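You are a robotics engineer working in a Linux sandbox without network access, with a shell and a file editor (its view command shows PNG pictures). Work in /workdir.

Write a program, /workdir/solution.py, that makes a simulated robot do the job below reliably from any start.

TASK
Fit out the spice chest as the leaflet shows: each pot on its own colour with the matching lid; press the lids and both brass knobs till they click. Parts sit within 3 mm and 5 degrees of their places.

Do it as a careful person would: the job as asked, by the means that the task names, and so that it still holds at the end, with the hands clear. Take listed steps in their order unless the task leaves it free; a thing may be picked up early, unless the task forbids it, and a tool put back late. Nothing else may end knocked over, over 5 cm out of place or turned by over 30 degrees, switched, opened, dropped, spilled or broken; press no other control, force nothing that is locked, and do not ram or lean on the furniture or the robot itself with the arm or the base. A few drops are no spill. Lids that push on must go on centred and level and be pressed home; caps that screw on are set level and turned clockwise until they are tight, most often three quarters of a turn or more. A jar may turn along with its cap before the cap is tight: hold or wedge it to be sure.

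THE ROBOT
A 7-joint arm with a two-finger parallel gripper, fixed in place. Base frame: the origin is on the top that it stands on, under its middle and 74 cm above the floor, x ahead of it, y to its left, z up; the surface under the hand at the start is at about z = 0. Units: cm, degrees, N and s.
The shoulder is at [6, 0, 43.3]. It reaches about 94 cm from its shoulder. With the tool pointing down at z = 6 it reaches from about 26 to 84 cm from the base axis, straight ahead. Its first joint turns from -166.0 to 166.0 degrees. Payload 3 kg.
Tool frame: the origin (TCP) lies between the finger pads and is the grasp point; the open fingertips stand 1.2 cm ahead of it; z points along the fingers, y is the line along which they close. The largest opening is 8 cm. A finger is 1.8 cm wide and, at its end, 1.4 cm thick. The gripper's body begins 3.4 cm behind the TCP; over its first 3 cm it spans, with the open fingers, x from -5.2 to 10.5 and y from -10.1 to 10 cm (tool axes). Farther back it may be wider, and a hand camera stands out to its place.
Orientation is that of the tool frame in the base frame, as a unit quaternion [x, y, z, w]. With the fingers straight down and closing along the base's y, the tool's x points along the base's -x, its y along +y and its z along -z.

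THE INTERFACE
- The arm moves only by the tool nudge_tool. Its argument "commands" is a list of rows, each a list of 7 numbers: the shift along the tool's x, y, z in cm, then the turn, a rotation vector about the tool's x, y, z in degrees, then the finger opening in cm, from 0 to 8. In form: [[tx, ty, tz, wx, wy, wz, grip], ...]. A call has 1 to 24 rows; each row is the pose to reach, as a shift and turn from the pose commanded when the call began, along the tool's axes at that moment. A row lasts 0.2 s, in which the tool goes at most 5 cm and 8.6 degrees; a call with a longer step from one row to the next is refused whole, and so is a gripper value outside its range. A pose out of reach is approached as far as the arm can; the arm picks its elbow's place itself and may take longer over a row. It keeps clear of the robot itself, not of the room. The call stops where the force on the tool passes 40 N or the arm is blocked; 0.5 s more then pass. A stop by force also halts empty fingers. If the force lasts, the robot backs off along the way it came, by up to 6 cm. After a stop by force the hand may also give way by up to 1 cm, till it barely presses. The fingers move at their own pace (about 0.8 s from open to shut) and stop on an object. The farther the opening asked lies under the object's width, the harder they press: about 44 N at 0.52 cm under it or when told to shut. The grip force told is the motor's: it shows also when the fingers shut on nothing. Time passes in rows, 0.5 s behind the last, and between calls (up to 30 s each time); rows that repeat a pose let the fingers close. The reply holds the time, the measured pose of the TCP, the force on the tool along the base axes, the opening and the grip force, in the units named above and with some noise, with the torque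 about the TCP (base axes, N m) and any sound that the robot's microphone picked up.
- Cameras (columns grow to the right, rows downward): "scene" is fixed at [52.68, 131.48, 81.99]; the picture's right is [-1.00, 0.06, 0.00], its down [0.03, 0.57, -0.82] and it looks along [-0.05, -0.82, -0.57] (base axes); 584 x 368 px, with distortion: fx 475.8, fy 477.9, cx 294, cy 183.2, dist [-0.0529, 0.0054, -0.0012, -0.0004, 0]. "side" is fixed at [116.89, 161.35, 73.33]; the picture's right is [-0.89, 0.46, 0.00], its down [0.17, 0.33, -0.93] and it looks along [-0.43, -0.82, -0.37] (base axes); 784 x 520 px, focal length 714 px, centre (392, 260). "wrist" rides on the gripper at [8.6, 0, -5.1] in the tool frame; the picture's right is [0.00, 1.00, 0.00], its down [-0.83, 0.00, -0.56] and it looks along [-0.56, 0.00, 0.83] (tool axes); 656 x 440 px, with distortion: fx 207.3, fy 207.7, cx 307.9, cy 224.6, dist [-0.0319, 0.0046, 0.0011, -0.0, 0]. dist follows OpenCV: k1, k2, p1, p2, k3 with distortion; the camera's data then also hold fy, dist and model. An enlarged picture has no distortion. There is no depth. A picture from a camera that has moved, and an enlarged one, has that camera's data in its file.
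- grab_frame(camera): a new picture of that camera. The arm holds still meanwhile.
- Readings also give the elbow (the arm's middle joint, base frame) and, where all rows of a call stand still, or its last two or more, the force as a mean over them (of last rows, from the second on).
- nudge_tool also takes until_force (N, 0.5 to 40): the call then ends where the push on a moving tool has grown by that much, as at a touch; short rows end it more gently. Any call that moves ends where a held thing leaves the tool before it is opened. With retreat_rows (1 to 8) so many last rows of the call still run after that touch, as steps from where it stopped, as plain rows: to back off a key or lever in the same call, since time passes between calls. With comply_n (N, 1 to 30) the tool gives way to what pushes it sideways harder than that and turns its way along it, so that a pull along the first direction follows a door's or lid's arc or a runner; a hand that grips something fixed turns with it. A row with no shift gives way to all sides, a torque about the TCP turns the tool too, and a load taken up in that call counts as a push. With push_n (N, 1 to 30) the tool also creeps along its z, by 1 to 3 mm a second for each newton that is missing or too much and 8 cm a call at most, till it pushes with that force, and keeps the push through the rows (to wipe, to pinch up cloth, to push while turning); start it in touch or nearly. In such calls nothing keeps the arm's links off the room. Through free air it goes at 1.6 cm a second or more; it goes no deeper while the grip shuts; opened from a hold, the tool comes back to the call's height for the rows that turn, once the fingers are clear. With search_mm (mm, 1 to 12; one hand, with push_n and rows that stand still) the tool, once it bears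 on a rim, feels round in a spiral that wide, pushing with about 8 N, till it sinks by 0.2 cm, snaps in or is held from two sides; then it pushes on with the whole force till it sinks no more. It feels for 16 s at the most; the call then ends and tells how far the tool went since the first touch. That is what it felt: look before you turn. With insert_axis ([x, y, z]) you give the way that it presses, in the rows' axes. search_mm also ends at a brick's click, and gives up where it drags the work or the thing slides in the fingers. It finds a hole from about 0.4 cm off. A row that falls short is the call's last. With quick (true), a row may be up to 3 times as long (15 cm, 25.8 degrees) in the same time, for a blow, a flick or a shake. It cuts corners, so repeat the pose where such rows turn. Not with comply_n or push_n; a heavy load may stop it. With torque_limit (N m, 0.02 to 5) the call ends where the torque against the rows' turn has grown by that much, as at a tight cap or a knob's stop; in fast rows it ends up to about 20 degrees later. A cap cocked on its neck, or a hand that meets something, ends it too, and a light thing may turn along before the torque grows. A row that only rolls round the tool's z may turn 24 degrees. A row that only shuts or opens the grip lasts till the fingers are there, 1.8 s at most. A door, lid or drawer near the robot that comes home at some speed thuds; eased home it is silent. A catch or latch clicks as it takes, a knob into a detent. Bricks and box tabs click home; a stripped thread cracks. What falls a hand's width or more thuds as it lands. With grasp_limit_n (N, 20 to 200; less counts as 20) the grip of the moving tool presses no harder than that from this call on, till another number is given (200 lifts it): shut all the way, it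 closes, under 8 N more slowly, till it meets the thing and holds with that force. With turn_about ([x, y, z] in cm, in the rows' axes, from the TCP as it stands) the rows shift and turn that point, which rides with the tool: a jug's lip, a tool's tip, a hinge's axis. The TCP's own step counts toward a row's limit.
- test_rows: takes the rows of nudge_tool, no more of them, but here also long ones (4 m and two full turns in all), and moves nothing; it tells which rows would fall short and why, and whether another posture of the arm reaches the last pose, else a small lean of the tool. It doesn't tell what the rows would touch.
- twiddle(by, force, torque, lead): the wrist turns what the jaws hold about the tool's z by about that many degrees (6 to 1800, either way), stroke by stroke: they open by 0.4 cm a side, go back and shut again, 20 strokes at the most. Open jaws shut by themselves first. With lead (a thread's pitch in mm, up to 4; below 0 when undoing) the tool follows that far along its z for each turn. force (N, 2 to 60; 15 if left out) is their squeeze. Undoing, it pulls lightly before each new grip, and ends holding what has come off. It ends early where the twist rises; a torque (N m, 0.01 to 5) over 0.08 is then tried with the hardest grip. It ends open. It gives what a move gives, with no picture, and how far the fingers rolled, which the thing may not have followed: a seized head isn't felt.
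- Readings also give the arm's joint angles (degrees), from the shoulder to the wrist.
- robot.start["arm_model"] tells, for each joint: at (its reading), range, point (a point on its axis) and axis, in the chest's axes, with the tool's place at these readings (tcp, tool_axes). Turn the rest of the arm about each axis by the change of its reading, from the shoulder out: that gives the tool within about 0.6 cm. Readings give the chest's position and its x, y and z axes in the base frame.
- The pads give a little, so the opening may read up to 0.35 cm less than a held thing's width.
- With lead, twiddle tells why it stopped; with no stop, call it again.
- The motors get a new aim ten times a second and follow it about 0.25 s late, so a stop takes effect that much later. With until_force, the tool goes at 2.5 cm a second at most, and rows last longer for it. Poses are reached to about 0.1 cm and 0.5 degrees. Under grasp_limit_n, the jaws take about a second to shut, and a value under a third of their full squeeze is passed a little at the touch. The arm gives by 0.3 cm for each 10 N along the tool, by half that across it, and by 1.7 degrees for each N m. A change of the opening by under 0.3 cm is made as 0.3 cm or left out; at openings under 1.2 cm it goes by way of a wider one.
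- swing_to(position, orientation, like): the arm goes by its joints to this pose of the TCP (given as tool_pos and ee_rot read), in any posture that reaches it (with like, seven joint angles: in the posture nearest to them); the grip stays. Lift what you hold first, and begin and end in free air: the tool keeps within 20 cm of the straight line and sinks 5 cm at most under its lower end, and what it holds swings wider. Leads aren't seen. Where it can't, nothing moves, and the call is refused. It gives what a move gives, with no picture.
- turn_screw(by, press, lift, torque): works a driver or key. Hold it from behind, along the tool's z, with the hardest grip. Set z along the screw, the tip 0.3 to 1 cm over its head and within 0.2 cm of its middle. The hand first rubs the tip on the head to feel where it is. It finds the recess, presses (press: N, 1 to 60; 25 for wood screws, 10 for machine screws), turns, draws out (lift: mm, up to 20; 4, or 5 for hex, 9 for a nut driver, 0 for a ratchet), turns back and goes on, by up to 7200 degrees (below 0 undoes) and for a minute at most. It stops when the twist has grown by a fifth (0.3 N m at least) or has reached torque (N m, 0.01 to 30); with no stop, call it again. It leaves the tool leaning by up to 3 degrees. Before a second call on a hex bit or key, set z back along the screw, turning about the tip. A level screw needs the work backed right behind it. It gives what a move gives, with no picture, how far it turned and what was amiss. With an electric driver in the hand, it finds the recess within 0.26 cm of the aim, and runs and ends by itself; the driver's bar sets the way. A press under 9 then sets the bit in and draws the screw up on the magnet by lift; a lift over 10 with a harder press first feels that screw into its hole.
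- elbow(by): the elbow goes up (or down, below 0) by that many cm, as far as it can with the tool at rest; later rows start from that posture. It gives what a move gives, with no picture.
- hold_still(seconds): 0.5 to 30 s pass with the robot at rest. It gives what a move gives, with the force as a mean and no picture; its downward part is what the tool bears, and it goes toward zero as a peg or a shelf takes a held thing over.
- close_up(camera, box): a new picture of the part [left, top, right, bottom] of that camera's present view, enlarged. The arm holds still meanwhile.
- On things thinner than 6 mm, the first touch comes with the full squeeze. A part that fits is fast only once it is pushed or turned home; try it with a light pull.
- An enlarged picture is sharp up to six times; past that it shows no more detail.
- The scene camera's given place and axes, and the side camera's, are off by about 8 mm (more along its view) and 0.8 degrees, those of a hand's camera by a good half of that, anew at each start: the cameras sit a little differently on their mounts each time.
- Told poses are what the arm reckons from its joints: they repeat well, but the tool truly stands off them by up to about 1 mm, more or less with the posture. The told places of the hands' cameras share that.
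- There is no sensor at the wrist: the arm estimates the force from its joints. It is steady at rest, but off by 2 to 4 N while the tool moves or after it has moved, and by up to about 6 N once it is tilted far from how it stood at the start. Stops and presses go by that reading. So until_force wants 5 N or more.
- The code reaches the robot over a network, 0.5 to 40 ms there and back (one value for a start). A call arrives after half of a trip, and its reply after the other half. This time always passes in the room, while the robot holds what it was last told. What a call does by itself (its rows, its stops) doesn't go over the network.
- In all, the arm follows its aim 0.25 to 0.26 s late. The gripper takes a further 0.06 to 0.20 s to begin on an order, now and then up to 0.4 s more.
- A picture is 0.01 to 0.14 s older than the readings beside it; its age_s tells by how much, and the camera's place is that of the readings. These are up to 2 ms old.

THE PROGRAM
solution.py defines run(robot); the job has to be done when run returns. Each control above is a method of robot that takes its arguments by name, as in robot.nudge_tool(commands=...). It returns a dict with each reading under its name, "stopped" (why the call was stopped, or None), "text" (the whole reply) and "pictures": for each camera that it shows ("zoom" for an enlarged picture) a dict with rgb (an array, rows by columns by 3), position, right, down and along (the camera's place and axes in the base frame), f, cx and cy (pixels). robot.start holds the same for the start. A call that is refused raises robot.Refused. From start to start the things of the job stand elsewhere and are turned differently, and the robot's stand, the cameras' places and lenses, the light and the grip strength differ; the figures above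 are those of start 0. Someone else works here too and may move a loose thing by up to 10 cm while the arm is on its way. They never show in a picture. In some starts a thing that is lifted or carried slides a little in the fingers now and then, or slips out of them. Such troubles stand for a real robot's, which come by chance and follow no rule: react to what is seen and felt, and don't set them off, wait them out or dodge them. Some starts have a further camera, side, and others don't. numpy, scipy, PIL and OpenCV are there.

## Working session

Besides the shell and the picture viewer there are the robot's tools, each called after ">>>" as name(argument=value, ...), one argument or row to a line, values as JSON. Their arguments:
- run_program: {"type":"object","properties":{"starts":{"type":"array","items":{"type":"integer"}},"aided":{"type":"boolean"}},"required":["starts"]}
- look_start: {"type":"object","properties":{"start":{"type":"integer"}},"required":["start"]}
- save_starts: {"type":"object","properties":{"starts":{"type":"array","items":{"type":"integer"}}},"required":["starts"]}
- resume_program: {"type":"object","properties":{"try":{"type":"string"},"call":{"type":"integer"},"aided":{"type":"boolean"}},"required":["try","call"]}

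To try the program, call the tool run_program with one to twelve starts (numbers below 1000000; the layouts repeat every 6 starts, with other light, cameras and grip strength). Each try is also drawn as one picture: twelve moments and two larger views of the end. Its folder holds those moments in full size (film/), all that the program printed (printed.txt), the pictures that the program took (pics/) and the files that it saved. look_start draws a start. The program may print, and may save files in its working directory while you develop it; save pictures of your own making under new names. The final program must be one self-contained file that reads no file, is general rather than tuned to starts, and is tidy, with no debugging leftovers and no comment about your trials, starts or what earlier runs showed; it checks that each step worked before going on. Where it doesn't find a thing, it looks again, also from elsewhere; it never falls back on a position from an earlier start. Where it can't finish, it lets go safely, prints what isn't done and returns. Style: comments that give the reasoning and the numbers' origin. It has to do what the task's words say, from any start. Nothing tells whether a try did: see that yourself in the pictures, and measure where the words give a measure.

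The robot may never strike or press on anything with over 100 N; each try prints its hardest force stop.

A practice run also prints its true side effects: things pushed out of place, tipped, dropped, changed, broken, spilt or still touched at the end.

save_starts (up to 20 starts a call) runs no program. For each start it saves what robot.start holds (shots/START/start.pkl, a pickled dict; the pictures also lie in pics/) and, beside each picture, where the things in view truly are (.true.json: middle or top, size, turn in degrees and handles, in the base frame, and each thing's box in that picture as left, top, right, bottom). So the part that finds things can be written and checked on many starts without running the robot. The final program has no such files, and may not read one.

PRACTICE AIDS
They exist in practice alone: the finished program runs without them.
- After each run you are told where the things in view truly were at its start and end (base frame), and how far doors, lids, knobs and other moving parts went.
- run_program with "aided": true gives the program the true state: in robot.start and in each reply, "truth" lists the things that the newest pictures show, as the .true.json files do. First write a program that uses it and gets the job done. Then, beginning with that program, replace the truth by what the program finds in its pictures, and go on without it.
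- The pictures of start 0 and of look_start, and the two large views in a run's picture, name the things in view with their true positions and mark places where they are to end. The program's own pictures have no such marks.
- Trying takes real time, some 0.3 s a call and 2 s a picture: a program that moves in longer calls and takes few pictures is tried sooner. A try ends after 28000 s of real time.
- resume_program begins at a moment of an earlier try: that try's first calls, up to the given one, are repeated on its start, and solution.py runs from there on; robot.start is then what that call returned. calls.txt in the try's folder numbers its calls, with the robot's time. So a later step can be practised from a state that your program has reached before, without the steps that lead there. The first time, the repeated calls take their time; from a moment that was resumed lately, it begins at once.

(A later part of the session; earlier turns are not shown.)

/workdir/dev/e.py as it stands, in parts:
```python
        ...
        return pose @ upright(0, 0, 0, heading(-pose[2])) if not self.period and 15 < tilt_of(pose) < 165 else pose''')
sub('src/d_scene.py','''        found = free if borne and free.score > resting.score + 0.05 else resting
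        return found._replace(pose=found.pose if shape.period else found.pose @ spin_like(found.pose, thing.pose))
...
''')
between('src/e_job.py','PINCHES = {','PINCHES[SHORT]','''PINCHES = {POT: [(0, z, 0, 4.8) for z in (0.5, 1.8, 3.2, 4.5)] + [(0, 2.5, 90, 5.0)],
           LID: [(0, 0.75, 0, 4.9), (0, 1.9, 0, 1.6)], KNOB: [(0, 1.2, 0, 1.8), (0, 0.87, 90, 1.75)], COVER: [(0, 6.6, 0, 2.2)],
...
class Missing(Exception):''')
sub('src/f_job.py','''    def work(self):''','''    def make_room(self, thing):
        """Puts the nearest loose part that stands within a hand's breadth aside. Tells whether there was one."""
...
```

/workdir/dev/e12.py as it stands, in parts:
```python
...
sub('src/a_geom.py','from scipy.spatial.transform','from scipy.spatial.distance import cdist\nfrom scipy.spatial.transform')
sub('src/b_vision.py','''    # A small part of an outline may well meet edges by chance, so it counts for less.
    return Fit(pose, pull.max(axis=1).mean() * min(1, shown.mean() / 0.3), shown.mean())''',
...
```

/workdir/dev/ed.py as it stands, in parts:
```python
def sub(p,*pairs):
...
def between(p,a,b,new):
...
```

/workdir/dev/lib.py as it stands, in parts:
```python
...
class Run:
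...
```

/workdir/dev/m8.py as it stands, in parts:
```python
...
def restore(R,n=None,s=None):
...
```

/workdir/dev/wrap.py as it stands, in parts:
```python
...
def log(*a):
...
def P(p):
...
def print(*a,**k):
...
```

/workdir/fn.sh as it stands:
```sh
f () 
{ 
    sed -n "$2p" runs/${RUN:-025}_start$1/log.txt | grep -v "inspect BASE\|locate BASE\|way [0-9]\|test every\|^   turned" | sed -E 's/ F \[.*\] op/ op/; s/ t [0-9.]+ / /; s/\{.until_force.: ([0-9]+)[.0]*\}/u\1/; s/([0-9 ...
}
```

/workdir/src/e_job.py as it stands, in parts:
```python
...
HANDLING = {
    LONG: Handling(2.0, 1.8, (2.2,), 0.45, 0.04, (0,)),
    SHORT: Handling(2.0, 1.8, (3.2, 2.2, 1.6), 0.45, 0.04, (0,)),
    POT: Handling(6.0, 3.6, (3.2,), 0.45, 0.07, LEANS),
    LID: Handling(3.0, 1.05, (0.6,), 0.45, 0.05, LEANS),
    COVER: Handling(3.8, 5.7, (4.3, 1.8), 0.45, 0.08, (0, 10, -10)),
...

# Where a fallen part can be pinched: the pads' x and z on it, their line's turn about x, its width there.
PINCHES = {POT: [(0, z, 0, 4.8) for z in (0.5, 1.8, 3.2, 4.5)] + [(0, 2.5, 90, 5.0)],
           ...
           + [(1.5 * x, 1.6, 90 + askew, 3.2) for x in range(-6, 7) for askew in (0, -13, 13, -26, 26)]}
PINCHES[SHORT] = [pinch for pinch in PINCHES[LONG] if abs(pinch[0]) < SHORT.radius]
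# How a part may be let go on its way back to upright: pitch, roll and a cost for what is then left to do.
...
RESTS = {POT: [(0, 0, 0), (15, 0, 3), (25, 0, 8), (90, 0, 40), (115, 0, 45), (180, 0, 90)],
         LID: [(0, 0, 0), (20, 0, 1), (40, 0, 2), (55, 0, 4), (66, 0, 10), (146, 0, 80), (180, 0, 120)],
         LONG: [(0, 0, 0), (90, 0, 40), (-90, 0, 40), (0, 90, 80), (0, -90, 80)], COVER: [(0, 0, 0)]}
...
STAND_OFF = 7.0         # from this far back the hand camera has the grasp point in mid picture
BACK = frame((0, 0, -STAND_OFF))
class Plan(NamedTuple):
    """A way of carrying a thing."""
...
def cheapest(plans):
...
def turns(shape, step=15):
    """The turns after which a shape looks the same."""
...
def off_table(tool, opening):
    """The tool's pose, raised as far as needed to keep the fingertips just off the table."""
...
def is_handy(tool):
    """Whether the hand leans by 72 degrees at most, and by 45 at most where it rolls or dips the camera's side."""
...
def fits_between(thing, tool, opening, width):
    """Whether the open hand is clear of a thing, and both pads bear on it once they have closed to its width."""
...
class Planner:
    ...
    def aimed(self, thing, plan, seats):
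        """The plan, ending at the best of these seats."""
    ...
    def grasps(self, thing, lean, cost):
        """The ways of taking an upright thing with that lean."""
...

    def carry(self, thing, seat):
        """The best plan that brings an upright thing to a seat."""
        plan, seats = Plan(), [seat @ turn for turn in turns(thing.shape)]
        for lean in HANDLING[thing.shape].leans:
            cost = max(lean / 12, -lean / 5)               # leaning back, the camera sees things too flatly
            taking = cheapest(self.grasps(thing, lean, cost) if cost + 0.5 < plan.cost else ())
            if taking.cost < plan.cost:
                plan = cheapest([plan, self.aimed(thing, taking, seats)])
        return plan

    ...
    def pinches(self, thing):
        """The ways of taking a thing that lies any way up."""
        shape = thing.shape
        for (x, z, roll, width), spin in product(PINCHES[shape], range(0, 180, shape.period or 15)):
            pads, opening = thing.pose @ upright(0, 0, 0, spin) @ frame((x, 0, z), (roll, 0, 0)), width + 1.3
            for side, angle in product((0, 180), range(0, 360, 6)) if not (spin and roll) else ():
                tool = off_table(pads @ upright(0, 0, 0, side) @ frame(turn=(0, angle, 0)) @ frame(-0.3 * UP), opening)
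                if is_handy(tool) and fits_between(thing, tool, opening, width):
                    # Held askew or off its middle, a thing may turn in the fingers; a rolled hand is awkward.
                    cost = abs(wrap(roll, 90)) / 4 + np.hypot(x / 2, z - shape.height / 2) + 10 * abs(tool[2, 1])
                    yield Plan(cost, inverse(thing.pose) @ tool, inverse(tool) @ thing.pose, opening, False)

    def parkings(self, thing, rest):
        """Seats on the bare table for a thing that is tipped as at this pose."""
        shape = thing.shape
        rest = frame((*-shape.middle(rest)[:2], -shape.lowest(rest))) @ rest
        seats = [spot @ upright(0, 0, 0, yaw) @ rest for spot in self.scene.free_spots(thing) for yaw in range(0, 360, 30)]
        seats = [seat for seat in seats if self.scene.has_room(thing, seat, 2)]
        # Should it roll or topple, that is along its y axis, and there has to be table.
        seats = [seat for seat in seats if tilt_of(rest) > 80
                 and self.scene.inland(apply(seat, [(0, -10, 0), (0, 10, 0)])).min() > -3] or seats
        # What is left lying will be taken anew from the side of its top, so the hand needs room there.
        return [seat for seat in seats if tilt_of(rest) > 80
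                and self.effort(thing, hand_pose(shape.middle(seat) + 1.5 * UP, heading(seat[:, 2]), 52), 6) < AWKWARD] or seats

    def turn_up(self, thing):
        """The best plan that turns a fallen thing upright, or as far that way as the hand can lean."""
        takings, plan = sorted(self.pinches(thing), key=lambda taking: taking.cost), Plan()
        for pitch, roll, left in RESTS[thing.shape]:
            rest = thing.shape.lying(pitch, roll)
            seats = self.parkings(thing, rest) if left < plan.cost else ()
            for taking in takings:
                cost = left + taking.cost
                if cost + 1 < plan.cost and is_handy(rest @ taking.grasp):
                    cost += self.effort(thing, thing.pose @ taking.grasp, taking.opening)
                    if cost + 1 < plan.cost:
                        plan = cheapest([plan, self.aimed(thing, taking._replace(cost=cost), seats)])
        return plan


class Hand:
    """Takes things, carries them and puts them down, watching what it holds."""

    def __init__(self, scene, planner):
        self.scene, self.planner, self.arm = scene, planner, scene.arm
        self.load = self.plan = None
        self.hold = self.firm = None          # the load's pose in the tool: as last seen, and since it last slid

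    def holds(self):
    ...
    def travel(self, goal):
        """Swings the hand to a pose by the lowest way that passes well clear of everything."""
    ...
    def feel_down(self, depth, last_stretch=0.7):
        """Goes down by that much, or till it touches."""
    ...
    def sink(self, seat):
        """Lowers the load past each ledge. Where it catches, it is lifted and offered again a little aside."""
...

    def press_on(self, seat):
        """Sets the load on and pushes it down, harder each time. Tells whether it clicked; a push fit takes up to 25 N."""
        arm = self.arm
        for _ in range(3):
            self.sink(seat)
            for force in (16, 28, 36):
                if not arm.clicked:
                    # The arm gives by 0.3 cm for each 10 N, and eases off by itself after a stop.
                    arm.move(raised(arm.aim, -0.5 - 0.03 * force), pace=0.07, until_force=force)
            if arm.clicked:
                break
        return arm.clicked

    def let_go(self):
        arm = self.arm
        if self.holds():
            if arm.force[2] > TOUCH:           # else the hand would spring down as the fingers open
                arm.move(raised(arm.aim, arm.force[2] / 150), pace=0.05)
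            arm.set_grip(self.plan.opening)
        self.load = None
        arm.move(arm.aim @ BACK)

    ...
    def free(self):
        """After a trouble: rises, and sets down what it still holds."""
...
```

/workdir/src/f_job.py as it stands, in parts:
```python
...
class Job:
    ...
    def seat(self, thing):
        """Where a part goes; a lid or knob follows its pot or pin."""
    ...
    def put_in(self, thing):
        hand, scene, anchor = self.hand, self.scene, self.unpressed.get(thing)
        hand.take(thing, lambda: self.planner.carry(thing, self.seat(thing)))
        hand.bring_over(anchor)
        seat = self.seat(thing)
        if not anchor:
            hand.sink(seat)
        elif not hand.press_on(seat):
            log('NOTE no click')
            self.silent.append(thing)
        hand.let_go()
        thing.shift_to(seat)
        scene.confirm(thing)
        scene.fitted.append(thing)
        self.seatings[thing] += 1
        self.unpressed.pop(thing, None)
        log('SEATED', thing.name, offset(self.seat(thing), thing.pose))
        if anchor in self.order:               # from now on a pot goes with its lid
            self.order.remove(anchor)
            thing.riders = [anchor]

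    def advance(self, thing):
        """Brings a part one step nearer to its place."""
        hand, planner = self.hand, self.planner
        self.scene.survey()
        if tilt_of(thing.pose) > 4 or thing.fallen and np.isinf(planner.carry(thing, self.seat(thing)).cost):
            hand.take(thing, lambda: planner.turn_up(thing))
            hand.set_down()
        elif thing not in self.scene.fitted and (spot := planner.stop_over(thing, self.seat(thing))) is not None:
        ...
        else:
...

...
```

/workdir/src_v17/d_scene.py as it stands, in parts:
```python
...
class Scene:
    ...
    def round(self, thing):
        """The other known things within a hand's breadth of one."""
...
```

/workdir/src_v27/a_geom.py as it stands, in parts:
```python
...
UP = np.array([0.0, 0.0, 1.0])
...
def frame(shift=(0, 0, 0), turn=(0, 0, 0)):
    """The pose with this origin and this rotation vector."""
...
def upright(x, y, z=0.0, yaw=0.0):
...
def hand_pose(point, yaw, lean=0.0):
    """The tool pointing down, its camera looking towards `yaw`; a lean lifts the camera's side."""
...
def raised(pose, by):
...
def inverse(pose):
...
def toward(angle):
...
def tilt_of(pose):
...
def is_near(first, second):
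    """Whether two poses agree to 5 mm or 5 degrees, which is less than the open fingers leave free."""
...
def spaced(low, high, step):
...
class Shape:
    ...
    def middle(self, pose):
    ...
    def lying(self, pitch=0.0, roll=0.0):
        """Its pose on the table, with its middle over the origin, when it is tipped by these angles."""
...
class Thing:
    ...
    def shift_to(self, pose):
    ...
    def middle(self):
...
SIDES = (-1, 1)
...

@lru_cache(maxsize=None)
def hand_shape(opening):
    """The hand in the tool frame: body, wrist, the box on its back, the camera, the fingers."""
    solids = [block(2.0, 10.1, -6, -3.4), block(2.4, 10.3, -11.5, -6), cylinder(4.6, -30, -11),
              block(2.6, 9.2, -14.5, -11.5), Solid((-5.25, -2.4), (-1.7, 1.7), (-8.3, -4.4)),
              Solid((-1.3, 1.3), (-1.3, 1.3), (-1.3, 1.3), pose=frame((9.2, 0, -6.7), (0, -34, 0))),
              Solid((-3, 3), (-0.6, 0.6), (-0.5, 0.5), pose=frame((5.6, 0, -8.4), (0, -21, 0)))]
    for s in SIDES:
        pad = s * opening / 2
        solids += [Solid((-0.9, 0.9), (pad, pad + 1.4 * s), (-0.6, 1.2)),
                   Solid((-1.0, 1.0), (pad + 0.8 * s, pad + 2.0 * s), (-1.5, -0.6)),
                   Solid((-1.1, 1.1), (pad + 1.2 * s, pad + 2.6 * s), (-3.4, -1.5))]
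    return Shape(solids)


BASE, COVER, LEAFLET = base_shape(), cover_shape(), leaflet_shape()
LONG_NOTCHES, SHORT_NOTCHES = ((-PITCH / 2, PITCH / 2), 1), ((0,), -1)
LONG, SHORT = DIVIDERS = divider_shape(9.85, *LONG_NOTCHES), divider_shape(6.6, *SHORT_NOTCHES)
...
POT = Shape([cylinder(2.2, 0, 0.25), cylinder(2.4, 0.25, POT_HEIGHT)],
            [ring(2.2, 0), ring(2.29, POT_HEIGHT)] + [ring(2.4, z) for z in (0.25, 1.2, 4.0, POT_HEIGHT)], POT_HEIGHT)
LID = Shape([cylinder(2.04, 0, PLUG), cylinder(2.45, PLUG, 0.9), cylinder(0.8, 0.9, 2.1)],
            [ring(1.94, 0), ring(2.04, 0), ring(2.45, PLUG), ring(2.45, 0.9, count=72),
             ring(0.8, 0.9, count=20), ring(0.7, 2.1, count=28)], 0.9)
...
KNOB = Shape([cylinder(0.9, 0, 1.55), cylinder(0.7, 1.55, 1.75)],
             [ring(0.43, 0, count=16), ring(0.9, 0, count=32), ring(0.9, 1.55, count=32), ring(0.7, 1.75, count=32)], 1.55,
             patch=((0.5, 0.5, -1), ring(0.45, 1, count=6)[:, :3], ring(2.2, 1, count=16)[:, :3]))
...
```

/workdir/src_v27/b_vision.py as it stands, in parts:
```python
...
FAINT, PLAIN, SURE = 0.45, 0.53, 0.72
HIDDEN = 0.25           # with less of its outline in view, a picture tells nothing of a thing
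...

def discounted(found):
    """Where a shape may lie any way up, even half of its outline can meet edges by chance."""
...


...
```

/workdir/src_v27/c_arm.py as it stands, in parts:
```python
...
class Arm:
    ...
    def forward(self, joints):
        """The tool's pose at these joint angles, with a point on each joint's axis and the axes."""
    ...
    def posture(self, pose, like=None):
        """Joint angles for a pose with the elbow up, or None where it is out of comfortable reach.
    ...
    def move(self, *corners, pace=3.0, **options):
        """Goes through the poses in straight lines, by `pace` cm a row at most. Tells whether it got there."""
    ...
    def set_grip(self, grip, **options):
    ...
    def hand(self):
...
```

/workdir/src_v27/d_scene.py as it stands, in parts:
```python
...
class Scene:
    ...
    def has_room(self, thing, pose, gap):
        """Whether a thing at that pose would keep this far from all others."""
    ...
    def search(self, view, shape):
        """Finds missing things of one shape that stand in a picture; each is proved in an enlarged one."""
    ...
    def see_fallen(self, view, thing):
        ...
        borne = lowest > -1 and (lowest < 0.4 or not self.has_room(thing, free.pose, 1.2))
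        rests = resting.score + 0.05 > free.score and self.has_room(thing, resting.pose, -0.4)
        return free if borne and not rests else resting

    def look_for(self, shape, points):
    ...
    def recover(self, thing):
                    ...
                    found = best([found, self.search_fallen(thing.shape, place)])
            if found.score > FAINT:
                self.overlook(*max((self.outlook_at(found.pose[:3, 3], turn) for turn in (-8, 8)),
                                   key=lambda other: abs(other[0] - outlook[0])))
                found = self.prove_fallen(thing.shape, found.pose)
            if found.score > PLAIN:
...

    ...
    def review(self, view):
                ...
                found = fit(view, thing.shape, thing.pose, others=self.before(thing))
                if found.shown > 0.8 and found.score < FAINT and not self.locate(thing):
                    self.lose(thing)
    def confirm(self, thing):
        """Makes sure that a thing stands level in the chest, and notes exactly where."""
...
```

```bash
cd /workdir/dev; cat > s1.py <<'E'
import re,glob,collections,sys
for d in sorted(glob.glob('../runs/02[0237]_start*')+glob.glob('../runs/017_*')):
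    out=[];cur=[];g=0
    for l in open(d+'/log.txt'):
        m=re.search(r"until_force': (16|28|36)\} \(\S+ \S+ (\S+) .* op \S+ (\S+) t",l)
        if m: cur.append(m[1]+('!' if 'passed' in l else '')); g=m[3]
        if l.startswith('NOTE'): cur.append('NOCLICK')
        if l.startswith('SEATED') and ('lid' in l or 'knob' in l): out.append(('K' if 'knob' in l else '')+str(len(cur))+''.join(c[2:] for c in cur)); cur=[]
    if out: print(d[8:],g,' '.join(out))
E
python3 s1.py; cat > p8.py <<'E'
from m8 import *
R=Run('027_start39'); job,S=restore(R,1); A=S.arm; print(A.limits.T); th=S.pots['white']; print(P(th.pose))
for el in (45,40,36,32,29,27,24):
    b=(0,)
    for j2 in np.arange(60,125,.25):
        for j6 in range(-40,41,5):
            t=A.forward(np.array([0,j2,0,el,0,j6,-180.]))[0]
            if abs(t[2,3]-5.1)<.25: b=max(b,(round(t[0,3]-6,1),j2,j6,round(180-tilt_of(t))))
    print(el,b)
for lean in (28,35,42,48,54,60,66,72):
    r=[d for d in np.arange(80,92,.2) if A.posture(hand_pose(A.shoulder+d*toward(40)+5.1*UP,220,lean)) is not None]; print(lean,r and r[-1],cheapest(job.planner.grasps(th,lean,0)).cost)
E
python3 p8.py
```

```text
017_start10 23.8 2CLICK 2CLICK 3CLICK 3CLICK 2CLICK 3CLICK
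017_start11 19.7 3CLICKCLICK
017_start13 38.2 3CLICK 2CLICK 2CLICK 3CLICK 2CLICK 2CLICK K2CLICK K3CLICK
017_start2 40.2 3CLICK 2CLICK 2CLICK 2CLICK 2CLICK 2CLICK K3CLICKCLICK K3CLICK
017_start5 33.3 2CLICK 2CLICK 2CLICK 2CLICK 2CLICK 2CLICK K2CLICK K3CLICKCLICK
017_start7 20.6 4CLICKCLICK 4CLICKCLICK 2CLICK 2CLICK 2CLICK 2CLICK K5CLICKCLICKCLICKCLICK K3CLICK
020_start0 43.9 1 1 1 1 1 1 K1 K2
020_start11 20.3 1 2 2 2 1 1 K1 K1
020_start16 36.4 1 0 1 1 1 1 1
020_start20 43.0 2 1 1 1 2 2 K1 K1
020_start21 28.3 2 1 2 0 1 1 1 K1 K1
023_start22 22.5 2 1 2 1 1 1 K1 K2
023_start23 34.6 1 2 0 1 2 1 1 K2 K1
023_start24 26.4 1 2 1 2 1 2 K1 K2
023_start26 28.7 1 2 2 1 2 2 K1 K2
027_start28 30.3 2 1 2 2 1 1 0 K2 K2
027_start29 23.0 2 1 2 2 2 2 K2 K1
027_start30 34.4 2 1 1 2 0 1 1 K2 K1
027_start31 43.8 2 1 1 1 2 1 K2 K2
027_start32 24.8 2 1 2 0 1 1 1 K2 K2
027_start33 23.8 2 1 2 0 2 1 2 K1 K3!
027_start34 31.0 2 1 0 1 0 2 1 2 0 K2 K2
027_start35 36.9 2 1 1 1 1 2 0 K2 K1
027_start36 20.4 1 2 1 1 2 1 K2 K1
027_start37 24.1 2 2 1 0 1 2 K2 K3!
027_start38 39.0 1 0 2 1 1 2 K1 K2
[[-164.  -99. -164.    6. -164.  -33. -209.]
 [ 164.   99.  164.  174.  164.  179.  119.]]
(73.39 55.93 0.26 y-0.06 t0.1)
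45 (np.float64(85.4), np.float64(90.0), 0, 45)
40 (np.float64(85.9), np.float64(92.0), 5, 43)
36 (np.float64(86.2), np.float64(94.5), 5, 44)
32 (np.float64(86.3), np.float64(96.0), 10, 42)
29 (np.float64(86.3), np.float64(98.0), 10, 43)
27 (np.float64(86.4), np.float64(99.25), 10, 44)
24 (np.float64(86.4), np.float64(100.0), 15, 41)
28 85.20000000000007 inf
35 85.80000000000008 inf
42 86.20000000000009 inf
48 86.00000000000009 inf
54 85.20000000000007 inf
60 84.00000000000006 inf
66 [] inf
72 [] inf
```

```bash
cd /workdir; export RUN=027; . ./fn.sh; n=$(grep -n "no clear way" runs/027_start33/log.txt | head -1 | cut -d: -f1); f 33 $((n-22)),$((n+22)) 150 | grep -v "locate POT\|^ firm\|^ same\|fit v" | head -28; ls runs/027_start33/state*;  n=$(grep -n "TROUBLE cover" runs/027_start30/log.txt | head -1 | cut -d: -f1); f 30 $((n-4)),$((n+2)) 150
```

```text
 #384 nudge 1 (62.7 56.7 2.7 y16.5 l-12.2) op 4.2 24.1 
 #385 nudge 5 (62.7 56.7 9.7 y16.5 l-12.2) op 4.3 23.4 
 #386 swing 0 (62.7 56.8 27.9 y16.5 l-12.1) op 4.3 23.9 [46 51 0 65 -7 53 34] 
 #387 swing 0 (72.7 10.7 28.7 y83.5 l2.9) op 4.3 23.5 [ 8 31 3 96 -5 54 -71] 
 #388 swing 0 (51.2 -22.4 28.0 y149.7 l-12.1) op 4.3 23.7 [ -27 11 0 126 1 55 -177] 
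 #389 swing 0 (51.2 -22.5 9.7 y149.8 l-12.0) op 4.2 21.9 [ -27 34 1 124 0 33 -177] 
 #390 nudge 24 u9 (51.2 -22.4 4.9 y149.8 l-12.1) op 4.2 21.7 
 #391 nudge 1 u9 (51.2 -22.4 4.8 y149.8 l-12.1) op 4.2 21.9 
 #392 nudge 24 u9 (51.2 -22.4 4.0 y149.8 l-12.1) op 4.2 21.5 row 17: touch as was asked; the commanded po 
 #393 nudge 1 (51.1 -22.4 4.0 y149.8 l-12.1) op 6.3 0.0 
 #394 nudge 3 (52.4 -23.1 10.8 y149.8 l-12.1) op 6.3 0.1 
 #396 nudge 7 (52.3 -23.1 31.0 y149.8 l-12.0) op 6.3 0.1 
 #397 swing 0 (48.5 -21.1 30.9 y-26.5 l23.7) op 6.3 0.0 [-22 10 -4 122 1 72 0] 
FALLEN (49.7 -25.0 2.6 h-114 e0 t90) s0.7 v1.00
 #401 swing 0 (44.6 -27.0 31.0 y-34.9 l23.6) op 6.3 0.1 [-34 10 -2 123 0 72 0] 
FALLEN (49.7 -25.1 2.6 h-114 e0 t90) s0.8 v1.00
PLAN white pot (50.7 -22.7 2.5 y-113.9 t89.7) 5.3 (38.1 34.7 0.0 y-120.0 t0.0) (38.3 34.9 3.3 y60.0 l60.0) (49.3 -25.8 2.8 y66.0 l-29.7)
 #405 nudge 1 (44.6 -27.0 31.0 y-35.0 l23.7) op 6.0 0.0 
TROUBLE white pot there is no clear way (44.6 -27.0 31.0 y-35.0 l23.7) 6.04
 #406 swing 0 (48.1 20.9 30.9 y26.3 l25.1) op 6.0 0.1 [ 25 10 1 122 0 73 0] 
PLAN white pot (50.7 -22.7 2.5 y-113.9 t89.7) 5.3 (38.2 34.7 0.0 y-120.0 t0.0) (38.3 34.9 3.3 y60.0 l60.0) (49.3 -25.8 2.8 y66.0 l-29.7)
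 #414 nudge 1 (48.1 20.8 30.9 y26.1 l25.1) op 6.0 0.2 
 #415 swing 0 (47.9 -29.0 16.0 y66.0 l-29.7) op 6.0 0.1 [ -41 27 0 126 42 45 -141] 
 #416 swing 0 (47.8 -29.0 8.9 y66.0 l-29.7) op 6.0 0.0 [ -43 37 2 122 45 40 -146] 
 #420 nudge 16 u12 (49.4 -25.9 2.7 y66.1 l-29.9) op 6.0 0.1 
 #422 nudge 1 (49.3 -25.9 2.7 y66.0 l-30.0) op 4.7 24.0 
 #423 nudge 5 (49.3 -25.9 9.7 y66.0 l-29.9) op 4.7 23.9 
runs/027_start33/state302.pkl
runs/027_start33/state358.pkl
runs/027_start33/state405.pkl
runs/027_start33/state423.pkl
runs/027_start33/state512.pkl
 #580 nudge 15 u12 (64.2 7.1 6.8 y46.1 l0.1) op 3.7 0.1 
 fit v282 locate COVER (64.2 7.2 -0.0 y46.1 t0.0) s0.5 v0.6 d [ 0.0 0.0 -0.0 -0.0 -0.0 -0.08]
 #582 nudge 1 (64.2 7.1 6.8 y46.1 l0.1) op 0.0 26.7 
TROUBLE cover it slipped out of the fingers (64.2 7.1 6.8 y46.1 l0.1) 0.0
 #583 nudge 7 (64.2 7.1 13.8 y46.1 l0.1) op 0.0 25.9 
 #584 nudge 6 (64.2 7.1 31.0 y46.1 l0.1) op 0.0 26.4 
```

```bash
cd /workdir; grep "COVER" runs/027_start30/log.txt | cut -c1-100 | head -14; for sh in COVER BASE LONG SHORT POT LID KNOB; do echo -n "$sh: "; cat runs/027_*/log.txt runs/023_*/log.txt | grep "locate $sh" | sed -E 's/.* s([0-9.]+) v([0-9.]+).*/\1\/\2/' | sort -n | head -12 | tr '\n' ' '; echo; done
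```

```text
   fit v10 search COVER (63.67 7.54 -0.00 y45.87 t0.0) s0.78 v0.86 d [-0.    0.01 -0.   -0.   -0.   
   fit v233 review COVER (63.80 7.55 -0.00 y45.93 t0.0) s0.33 v0.86 d [ 0.09 -0.09 -0.    0.   -0.  
   fit v234 locate COVER (64.23 7.23 -0.00 y46.10 t0.0) s0.46 v0.85 d [ 0.17 -0.62 -0.    0.    0.  
   fit v279 review COVER (64.28 7.16 -0.00 y46.06 t0.0) s0.45 v0.84 d [-0.02 -0.09 -0.   -0.    0.  
   fit v280 locate COVER (64.25 7.15 0.00 y46.28 t0.0) s0.46 v0.84 d [-0.04 -0.07  0.    0.    0.   
   fit v281 locate COVER (64.27 7.16 0.00 y46.19 t0.0) s0.46 v0.84 d [ 0.02 -0.01 -0.    0.    0.   
   fit v282 locate COVER (64.24 7.21 -0.01 y46.11 t0.0) s0.58 v0.60 d [ 0.01  0.05 -0.01 -0.01 -0.04
   fit v299 locate COVER (66.21 9.18 -0.02 y46.01 t0.1) s0.73 v0.59 d [ 0.05  0.02 -0.02 -0.03  0.12
   fit v309 locate COVER (50.66 21.30 4.19 y42.19 t0.0) s0.81 v0.85 d [ 0.04 -0.01 -0.   -0.    0.  
COVER: 0.43/0.88 0.46/0.84 0.46/0.84 0.46/0.85 0.58/0.60 0.73/0.59 0.73/0.78 0.73/0.84 0.73/0.88 0.73/0.91 0.77/0.69 0.77/0.71 
BASE: 0.00/0.00 0.00/0.00 0.00/0.00 0.00/0.00 0.00/0.00 0.00/0.00 0.00/0.00 0.00/0.00 0.00/0.00 0.00/0.00 0.00/0.00 0.00/0.00 
LONG: 0.72/0.92 0.74/0.98 0.75/0.90 0.77/1.00 0.78/1.00 0.80/1.00 0.82/0.88 0.83/0.95 0.84/0.93 0.84/0.94 0.84/0.95 0.84/1.00 
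SHORT: 0.73/1.00 0.79/0.85 0.81/0.85 0.82/0.85 0.82/1.00 0.83/1.00 0.83/1.00 0.83/1.00 0.84/0.91 0.84/1.00 0.84/1.00 0.84/1.00 
POT: 0.16/1.00 0.19/1.00 0.20/1.00 0.23/0.94 0.62/1.00 0.62/1.00 0.63/0.97 0.64/0.98 0.64/1.00 0.64/1.00 0.64/1.00 0.65/1.00 
LID: 0.14/1.00 0.20/0.79 0.71/1.00 0.71/1.00 0.71/1.00 0.72/1.00 0.72/1.00 0.73/1.00 0.74/1.00 0.74/1.00 0.74/1.00 0.75/1.00 
KNOB: 0.13/1.00 0.23/0.91 0.54/1.00 0.57/1.00 0.59/1.00 0.59/1.00 0.60/0.33 0.60/1.00 0.61/1.00 0.62/1.00 0.62/1.00 0.63/1.00 
```

```bash
cd /workdir; cat runs/02[3-7]_*/log.txt | grep "locate BASE" | sed -E 's/.* s([0-9.]+) v([0-9.]+).*/\1 \2/' | awk '$2>0.25{k=int($2*10); n[k]++; if(!(k in m)||$1<m[k])m[k]=$1; if($1<0.62) lo[k]=lo[k]" "$1} END{for(k in n)print k/10,n[k],m[k],substr(lo[k],1,150)}' | sort -n; cat runs/02[3-7]_*/log.txt | grep "locate COVER" | sed -E 's/.* s([0-9.]+) v([0-9.]+).*/\1\/\2/' | sort -n | head -16 | tr '\n' ' '; echo; cat runs/02[37]_*/log.txt | grep -c "locate BASE";  cat runs/02[37]_*/log.txt | grep "locate BASE" | grep -c "v0.[01]\|v0.2[0-5]"; awk '/^PLAN/{p=$2" "$3} /locate BASE/{print p, $(NF-8), $(NF-7), $0}' runs/027_start28/log.txt | sed -E 's/^([a-z]+ [a-z(]*).* s([0-9.]+) v([0-9.]+) d.*/\1 \2\/\3/' | tr '\n' ','
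```

```text
0.2 3 0.61  0.61
0.3 94 0.62 
0.4 83 0.60  0.60
0.5 118 0.68 
0.6 63 0.67 
0.7 28 0.73 
0.8 166 0.73 
0.9 196 0.77 
1 19 0.85 
0.40/0.84 0.43/0.88 0.46/0.84 0.46/0.84 0.46/0.85 0.58/0.60 0.68/0.87 0.73/0.59 0.73/0.78 0.73/0.84 0.73/0.88 0.73/0.91 0.75/0.69 0.77/0.69 0.77/0.71 0.77/0.78 
347
45
long divider 0.91/0.83,first short 0.90/0.90,second short 0.89/0.87,brown pot 0.89/0.59,yellow pot 0.88/0.61,red pot 0.87/0.55,black pot 0.84/0.66,green pot 0.76/0.53,white pot 0.74/0.41,brown lid 0.79/0.36,yellow lid 0.70/0.45,red lid 0.72/0.38,black lid 0.83/0.37,green lid 0.74/0.37,white lid 0.69/0.39,white lid 0.78/0.53,red lid 0.73/0.29,red lid 0.78/0.53,cover ( 0.07/0.02,first knob 0.30/0.12,second knob 0.29/0.10,
```

```bash
cd /workdir/dev; python3 - <<'E'
from ed import *
sub('src/b_vision.py','''def discounted(found):''','''def is_there(shape, found):
    """Whether a fit shows a thing where it was. One with straight sides meets half its edges even when slid along them."""
    return found.score > FAINT + (0.2 * found.shown if shape.period else 0)


def discounted(found):''')
sub('src/d_scene.py','''        if found.score > FAINT:
            thing.shift_to(found.pose)
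        return found.score > FAINT or found.shown <= HIDDEN
''','''        if is_there(thing.shape, found):
            thing.shift_to(found.pose)
        return is_there(thing.shape, found) or found.shown <= HIDDEN
''','found.shown > 0.8 and found.score < FAINT and not','found.shown > 0.8 and not is_there(thing.shape, found) and not',
'''        rests = resting.score + 0.05 > free.score and self.has_room(thing, resting.pose, -0.4)
        return free if borne and not rests else resting
''','''        alike = resting.score + 0.05 > free.score or is_near(free.pose, resting.pose)
        return resting if not borne or alike and self.has_room(thing, resting.pose, -0.4) else free
''')
between('src/e_job.py','# Where a fallen part can be pinched','PINCHES[SHORT]','''
class Pinch(NamedTuple):
    """A place at which a part can be taken when it has fallen, or the usual grasp can't be had."""
    z: float            # of the pads' middle on the part
    width: float
    x: float = 0.0
    roll: float = 0.0   # of the pads' line about the part's x
    risk: float = 0.0   # a cost for a hold in which it may turn or slip


# A pot at the very end of the arm's reach is taken short of its middle.
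PINCHES = {POT: [Pinch(z, 4.8) for z in (0.5, 1.8, 3.2, 4.5)] + [Pinch(2.5, 5.0, roll=90, risk=6)]
           + [Pinch(4.5, 4.8, x * side, risk=60 * x) for x in (1.0, 1.5, 2.0) for side in SIDES],
           LID: [Pinch(0.75, 4.9), Pinch(1.9, 1.6)], KNOB: [Pinch(1.2, 1.8), Pinch(0.87, 1.75, roll=90)],
           COVER: [Pinch(6.6, 2.2)],
           LONG: [Pinch(z, 0.5, x) for x in spaced(-9, 9, 1.5) for z in (0.1, 0.9, 2.3, 3.1)]
           + [Pinch(1.6, 3.2, x, 90 + askew, abs(askew) / 4) for x in spaced(-9, 9, 1.5) for askew in spaced(-26, 26, 13)]}
''')
sub('src/e_job.py','abs(pinch[0]) < SHORT','abs(pinch.x) < SHORT')
between('src/e_job.py','        for (x, z, roll, width), spin in product','    def parkings','''        for (z, width, x, roll, risk), spin in product(PINCHES[shape], range(0, 180, shape.period or 15)):
            pads, opening = thing.pose @ upright(0, 0, 0, spin) @ frame((x, 0, z), (roll, 0, 0)), width + 1.3
            for side, angle in product((0, 180), range(0, 360, 6)) if not (spin and roll) else ():
                tool = off_table(pads @ upright(0, 0, 0, side) @ frame(turn=(0, angle, 0)) @ frame(-0.3 * UP), opening)
                if is_handy(tool) and fits_between(thing, tool, opening, width):
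                    # Held off its middle, a thing may turn in the fingers; a rolled hand is awkward.
                    cost = risk + np.hypot(x / 2, z - shape.height / 2) + 10 * abs(tool[2, 1])
                    yield Plan(cost, inverse(thing.pose) @ tool, inverse(tool) @ thing.pose, opening, False)

''')
between('src/e_job.py','        takings, plan = sorted(self.pinches','class Hand:','''        @lru_cache(maxsize=None)
        def effort(index):
            return self.effort(thing, thing.pose @ takings[index].grasp, takings[index].opening)

        takings, plan = sorted(self.pinches(thing), key=lambda taking: taking.cost), Plan()
        for pitch, roll, left in RESTS[thing.shape]:
            rest = thing.shape.lying(pitch, roll)
            seats = self.parkings(thing, rest) if left < plan.cost else ()
            for index, taking in enumerate(takings):
                cost = left + taking.cost
                if cost + 1 < plan.cost and is_handy(rest @ taking.grasp) and cost + effort(index) + 1 < plan.cost:
                    plan = cheapest([plan, self.aimed(thing, taking._replace(cost=cost + effort(index)), seats)])
        return plan


''')
sub('src/e_job.py','''    def carry(self, thing, seat):''','''    def can_grasp(self, thing):
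        plans = (plan for lean in HANDLING[thing.shape].leans for plan in self.grasps(thing, lean, 0))
        return tilt_of(thing.pose) < 4 and any(np.isfinite(plan.cost) for plan in plans)

    def carry(self, thing, seat):''')
between('src/e_job.py','    def press_on(self, seat):','    def let_go','''    def push(self, *forces):
        """Pushes down, harder each time, till there is a click. A push fit takes up to 25 N."""
        for force in forces:
            if not self.arm.clicked:
                # The arm gives by 0.3 cm for each 10 N, and eases off by itself after a stop.
                self.arm.move(raised(self.arm.aim, -0.5 - 0.03 * force), pace=0.07, until_force=force)

    def press_home(self, thing):
        """Pushes on a thing's top with the closed fingertips, since a weak grip slides down a tight part."""
        tools = [thing.pose @ turn @ hand_pose((thing.shape.height + 1.2) * UP, 0) for turn in turns(thing.shape)]
        efforts = [self.planner.effort(thing, tool, 0) for tool in tools]
        if np.isfinite(min(efforts)):
            stand_off = tools[np.argmin(efforts)] @ BACK
            self.arm.set_grip(0)
            self.travel(stand_off)
            self.feel_down(STAND_OFF, last_stretch=1.5)
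            self.push(20, 28, 36)
            self.arm.move(stand_off)

''')
between('src/f_job.py','''        if not anchor:
''','        scene.confirm(thing)','''        hand.sink(seat)
        if anchor:
            hand.push(16, 28)
        hand.let_go()
        thing.shift_to(seat)
        if anchor and not hand.arm.clicked:
            log('NOTE tips')
            hand.press_home(thing)
            self.silent += [] if hand.arm.clicked else [thing]
''')
sub('src/f_job.py','if tilt_of(thing.pose) > 4 or thing.fallen and np.isinf(planner.carry(thing, self.seat(thing)).cost):','if not planner.can_grasp(thing):')
E
cat > p8.py <<'E'
from m8 import *
R=Run('027_start39'); job,S=restore(R,1); A=S.arm; th=S.pots['white']; pl=job.planner
for d in (0,):
    th.pose=upright(73.6+d*.77,56.05+d*.64); t=time.time(); print(pl.can_grasp(th),time.time()-t)
    t=time.time(); p=pl.turn_up(th); print('  ',p.cost,p.seat is not None and (p.grasp[:3,3],P(th.pose@p.grasp),P(p.seat),P(p.seat@p.grasp)),time.time()-t)
E
python3 p8.py; cd ..; grep -n "^ *34[0-9] \|^ *#\?34[89]" runs/027_start39/calls.txt | head -3 | cut -c1-150; ls dev/x*
```

```text
False 5.564075469970703
   122.88373949830668 (array([-1.93, -1.11,  4.7 ]), '(71.67 54.94 4.70 y-150.0 l48.0)', '(38.13 34.68 0.00 y-150.00 t0.0)', '(39.24 36.61 4.70 y60.0 l48.0)') 63.95510530471802
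340:340 385.7 s swing_to
341:341 385.7 s grab_frame
342:342 385.8 s close_up
dev/x1.py
dev/x2.py
dev/x20.py
dev/x21.py
dev/x22.py
dev/x23.py
dev/x5.npy
```

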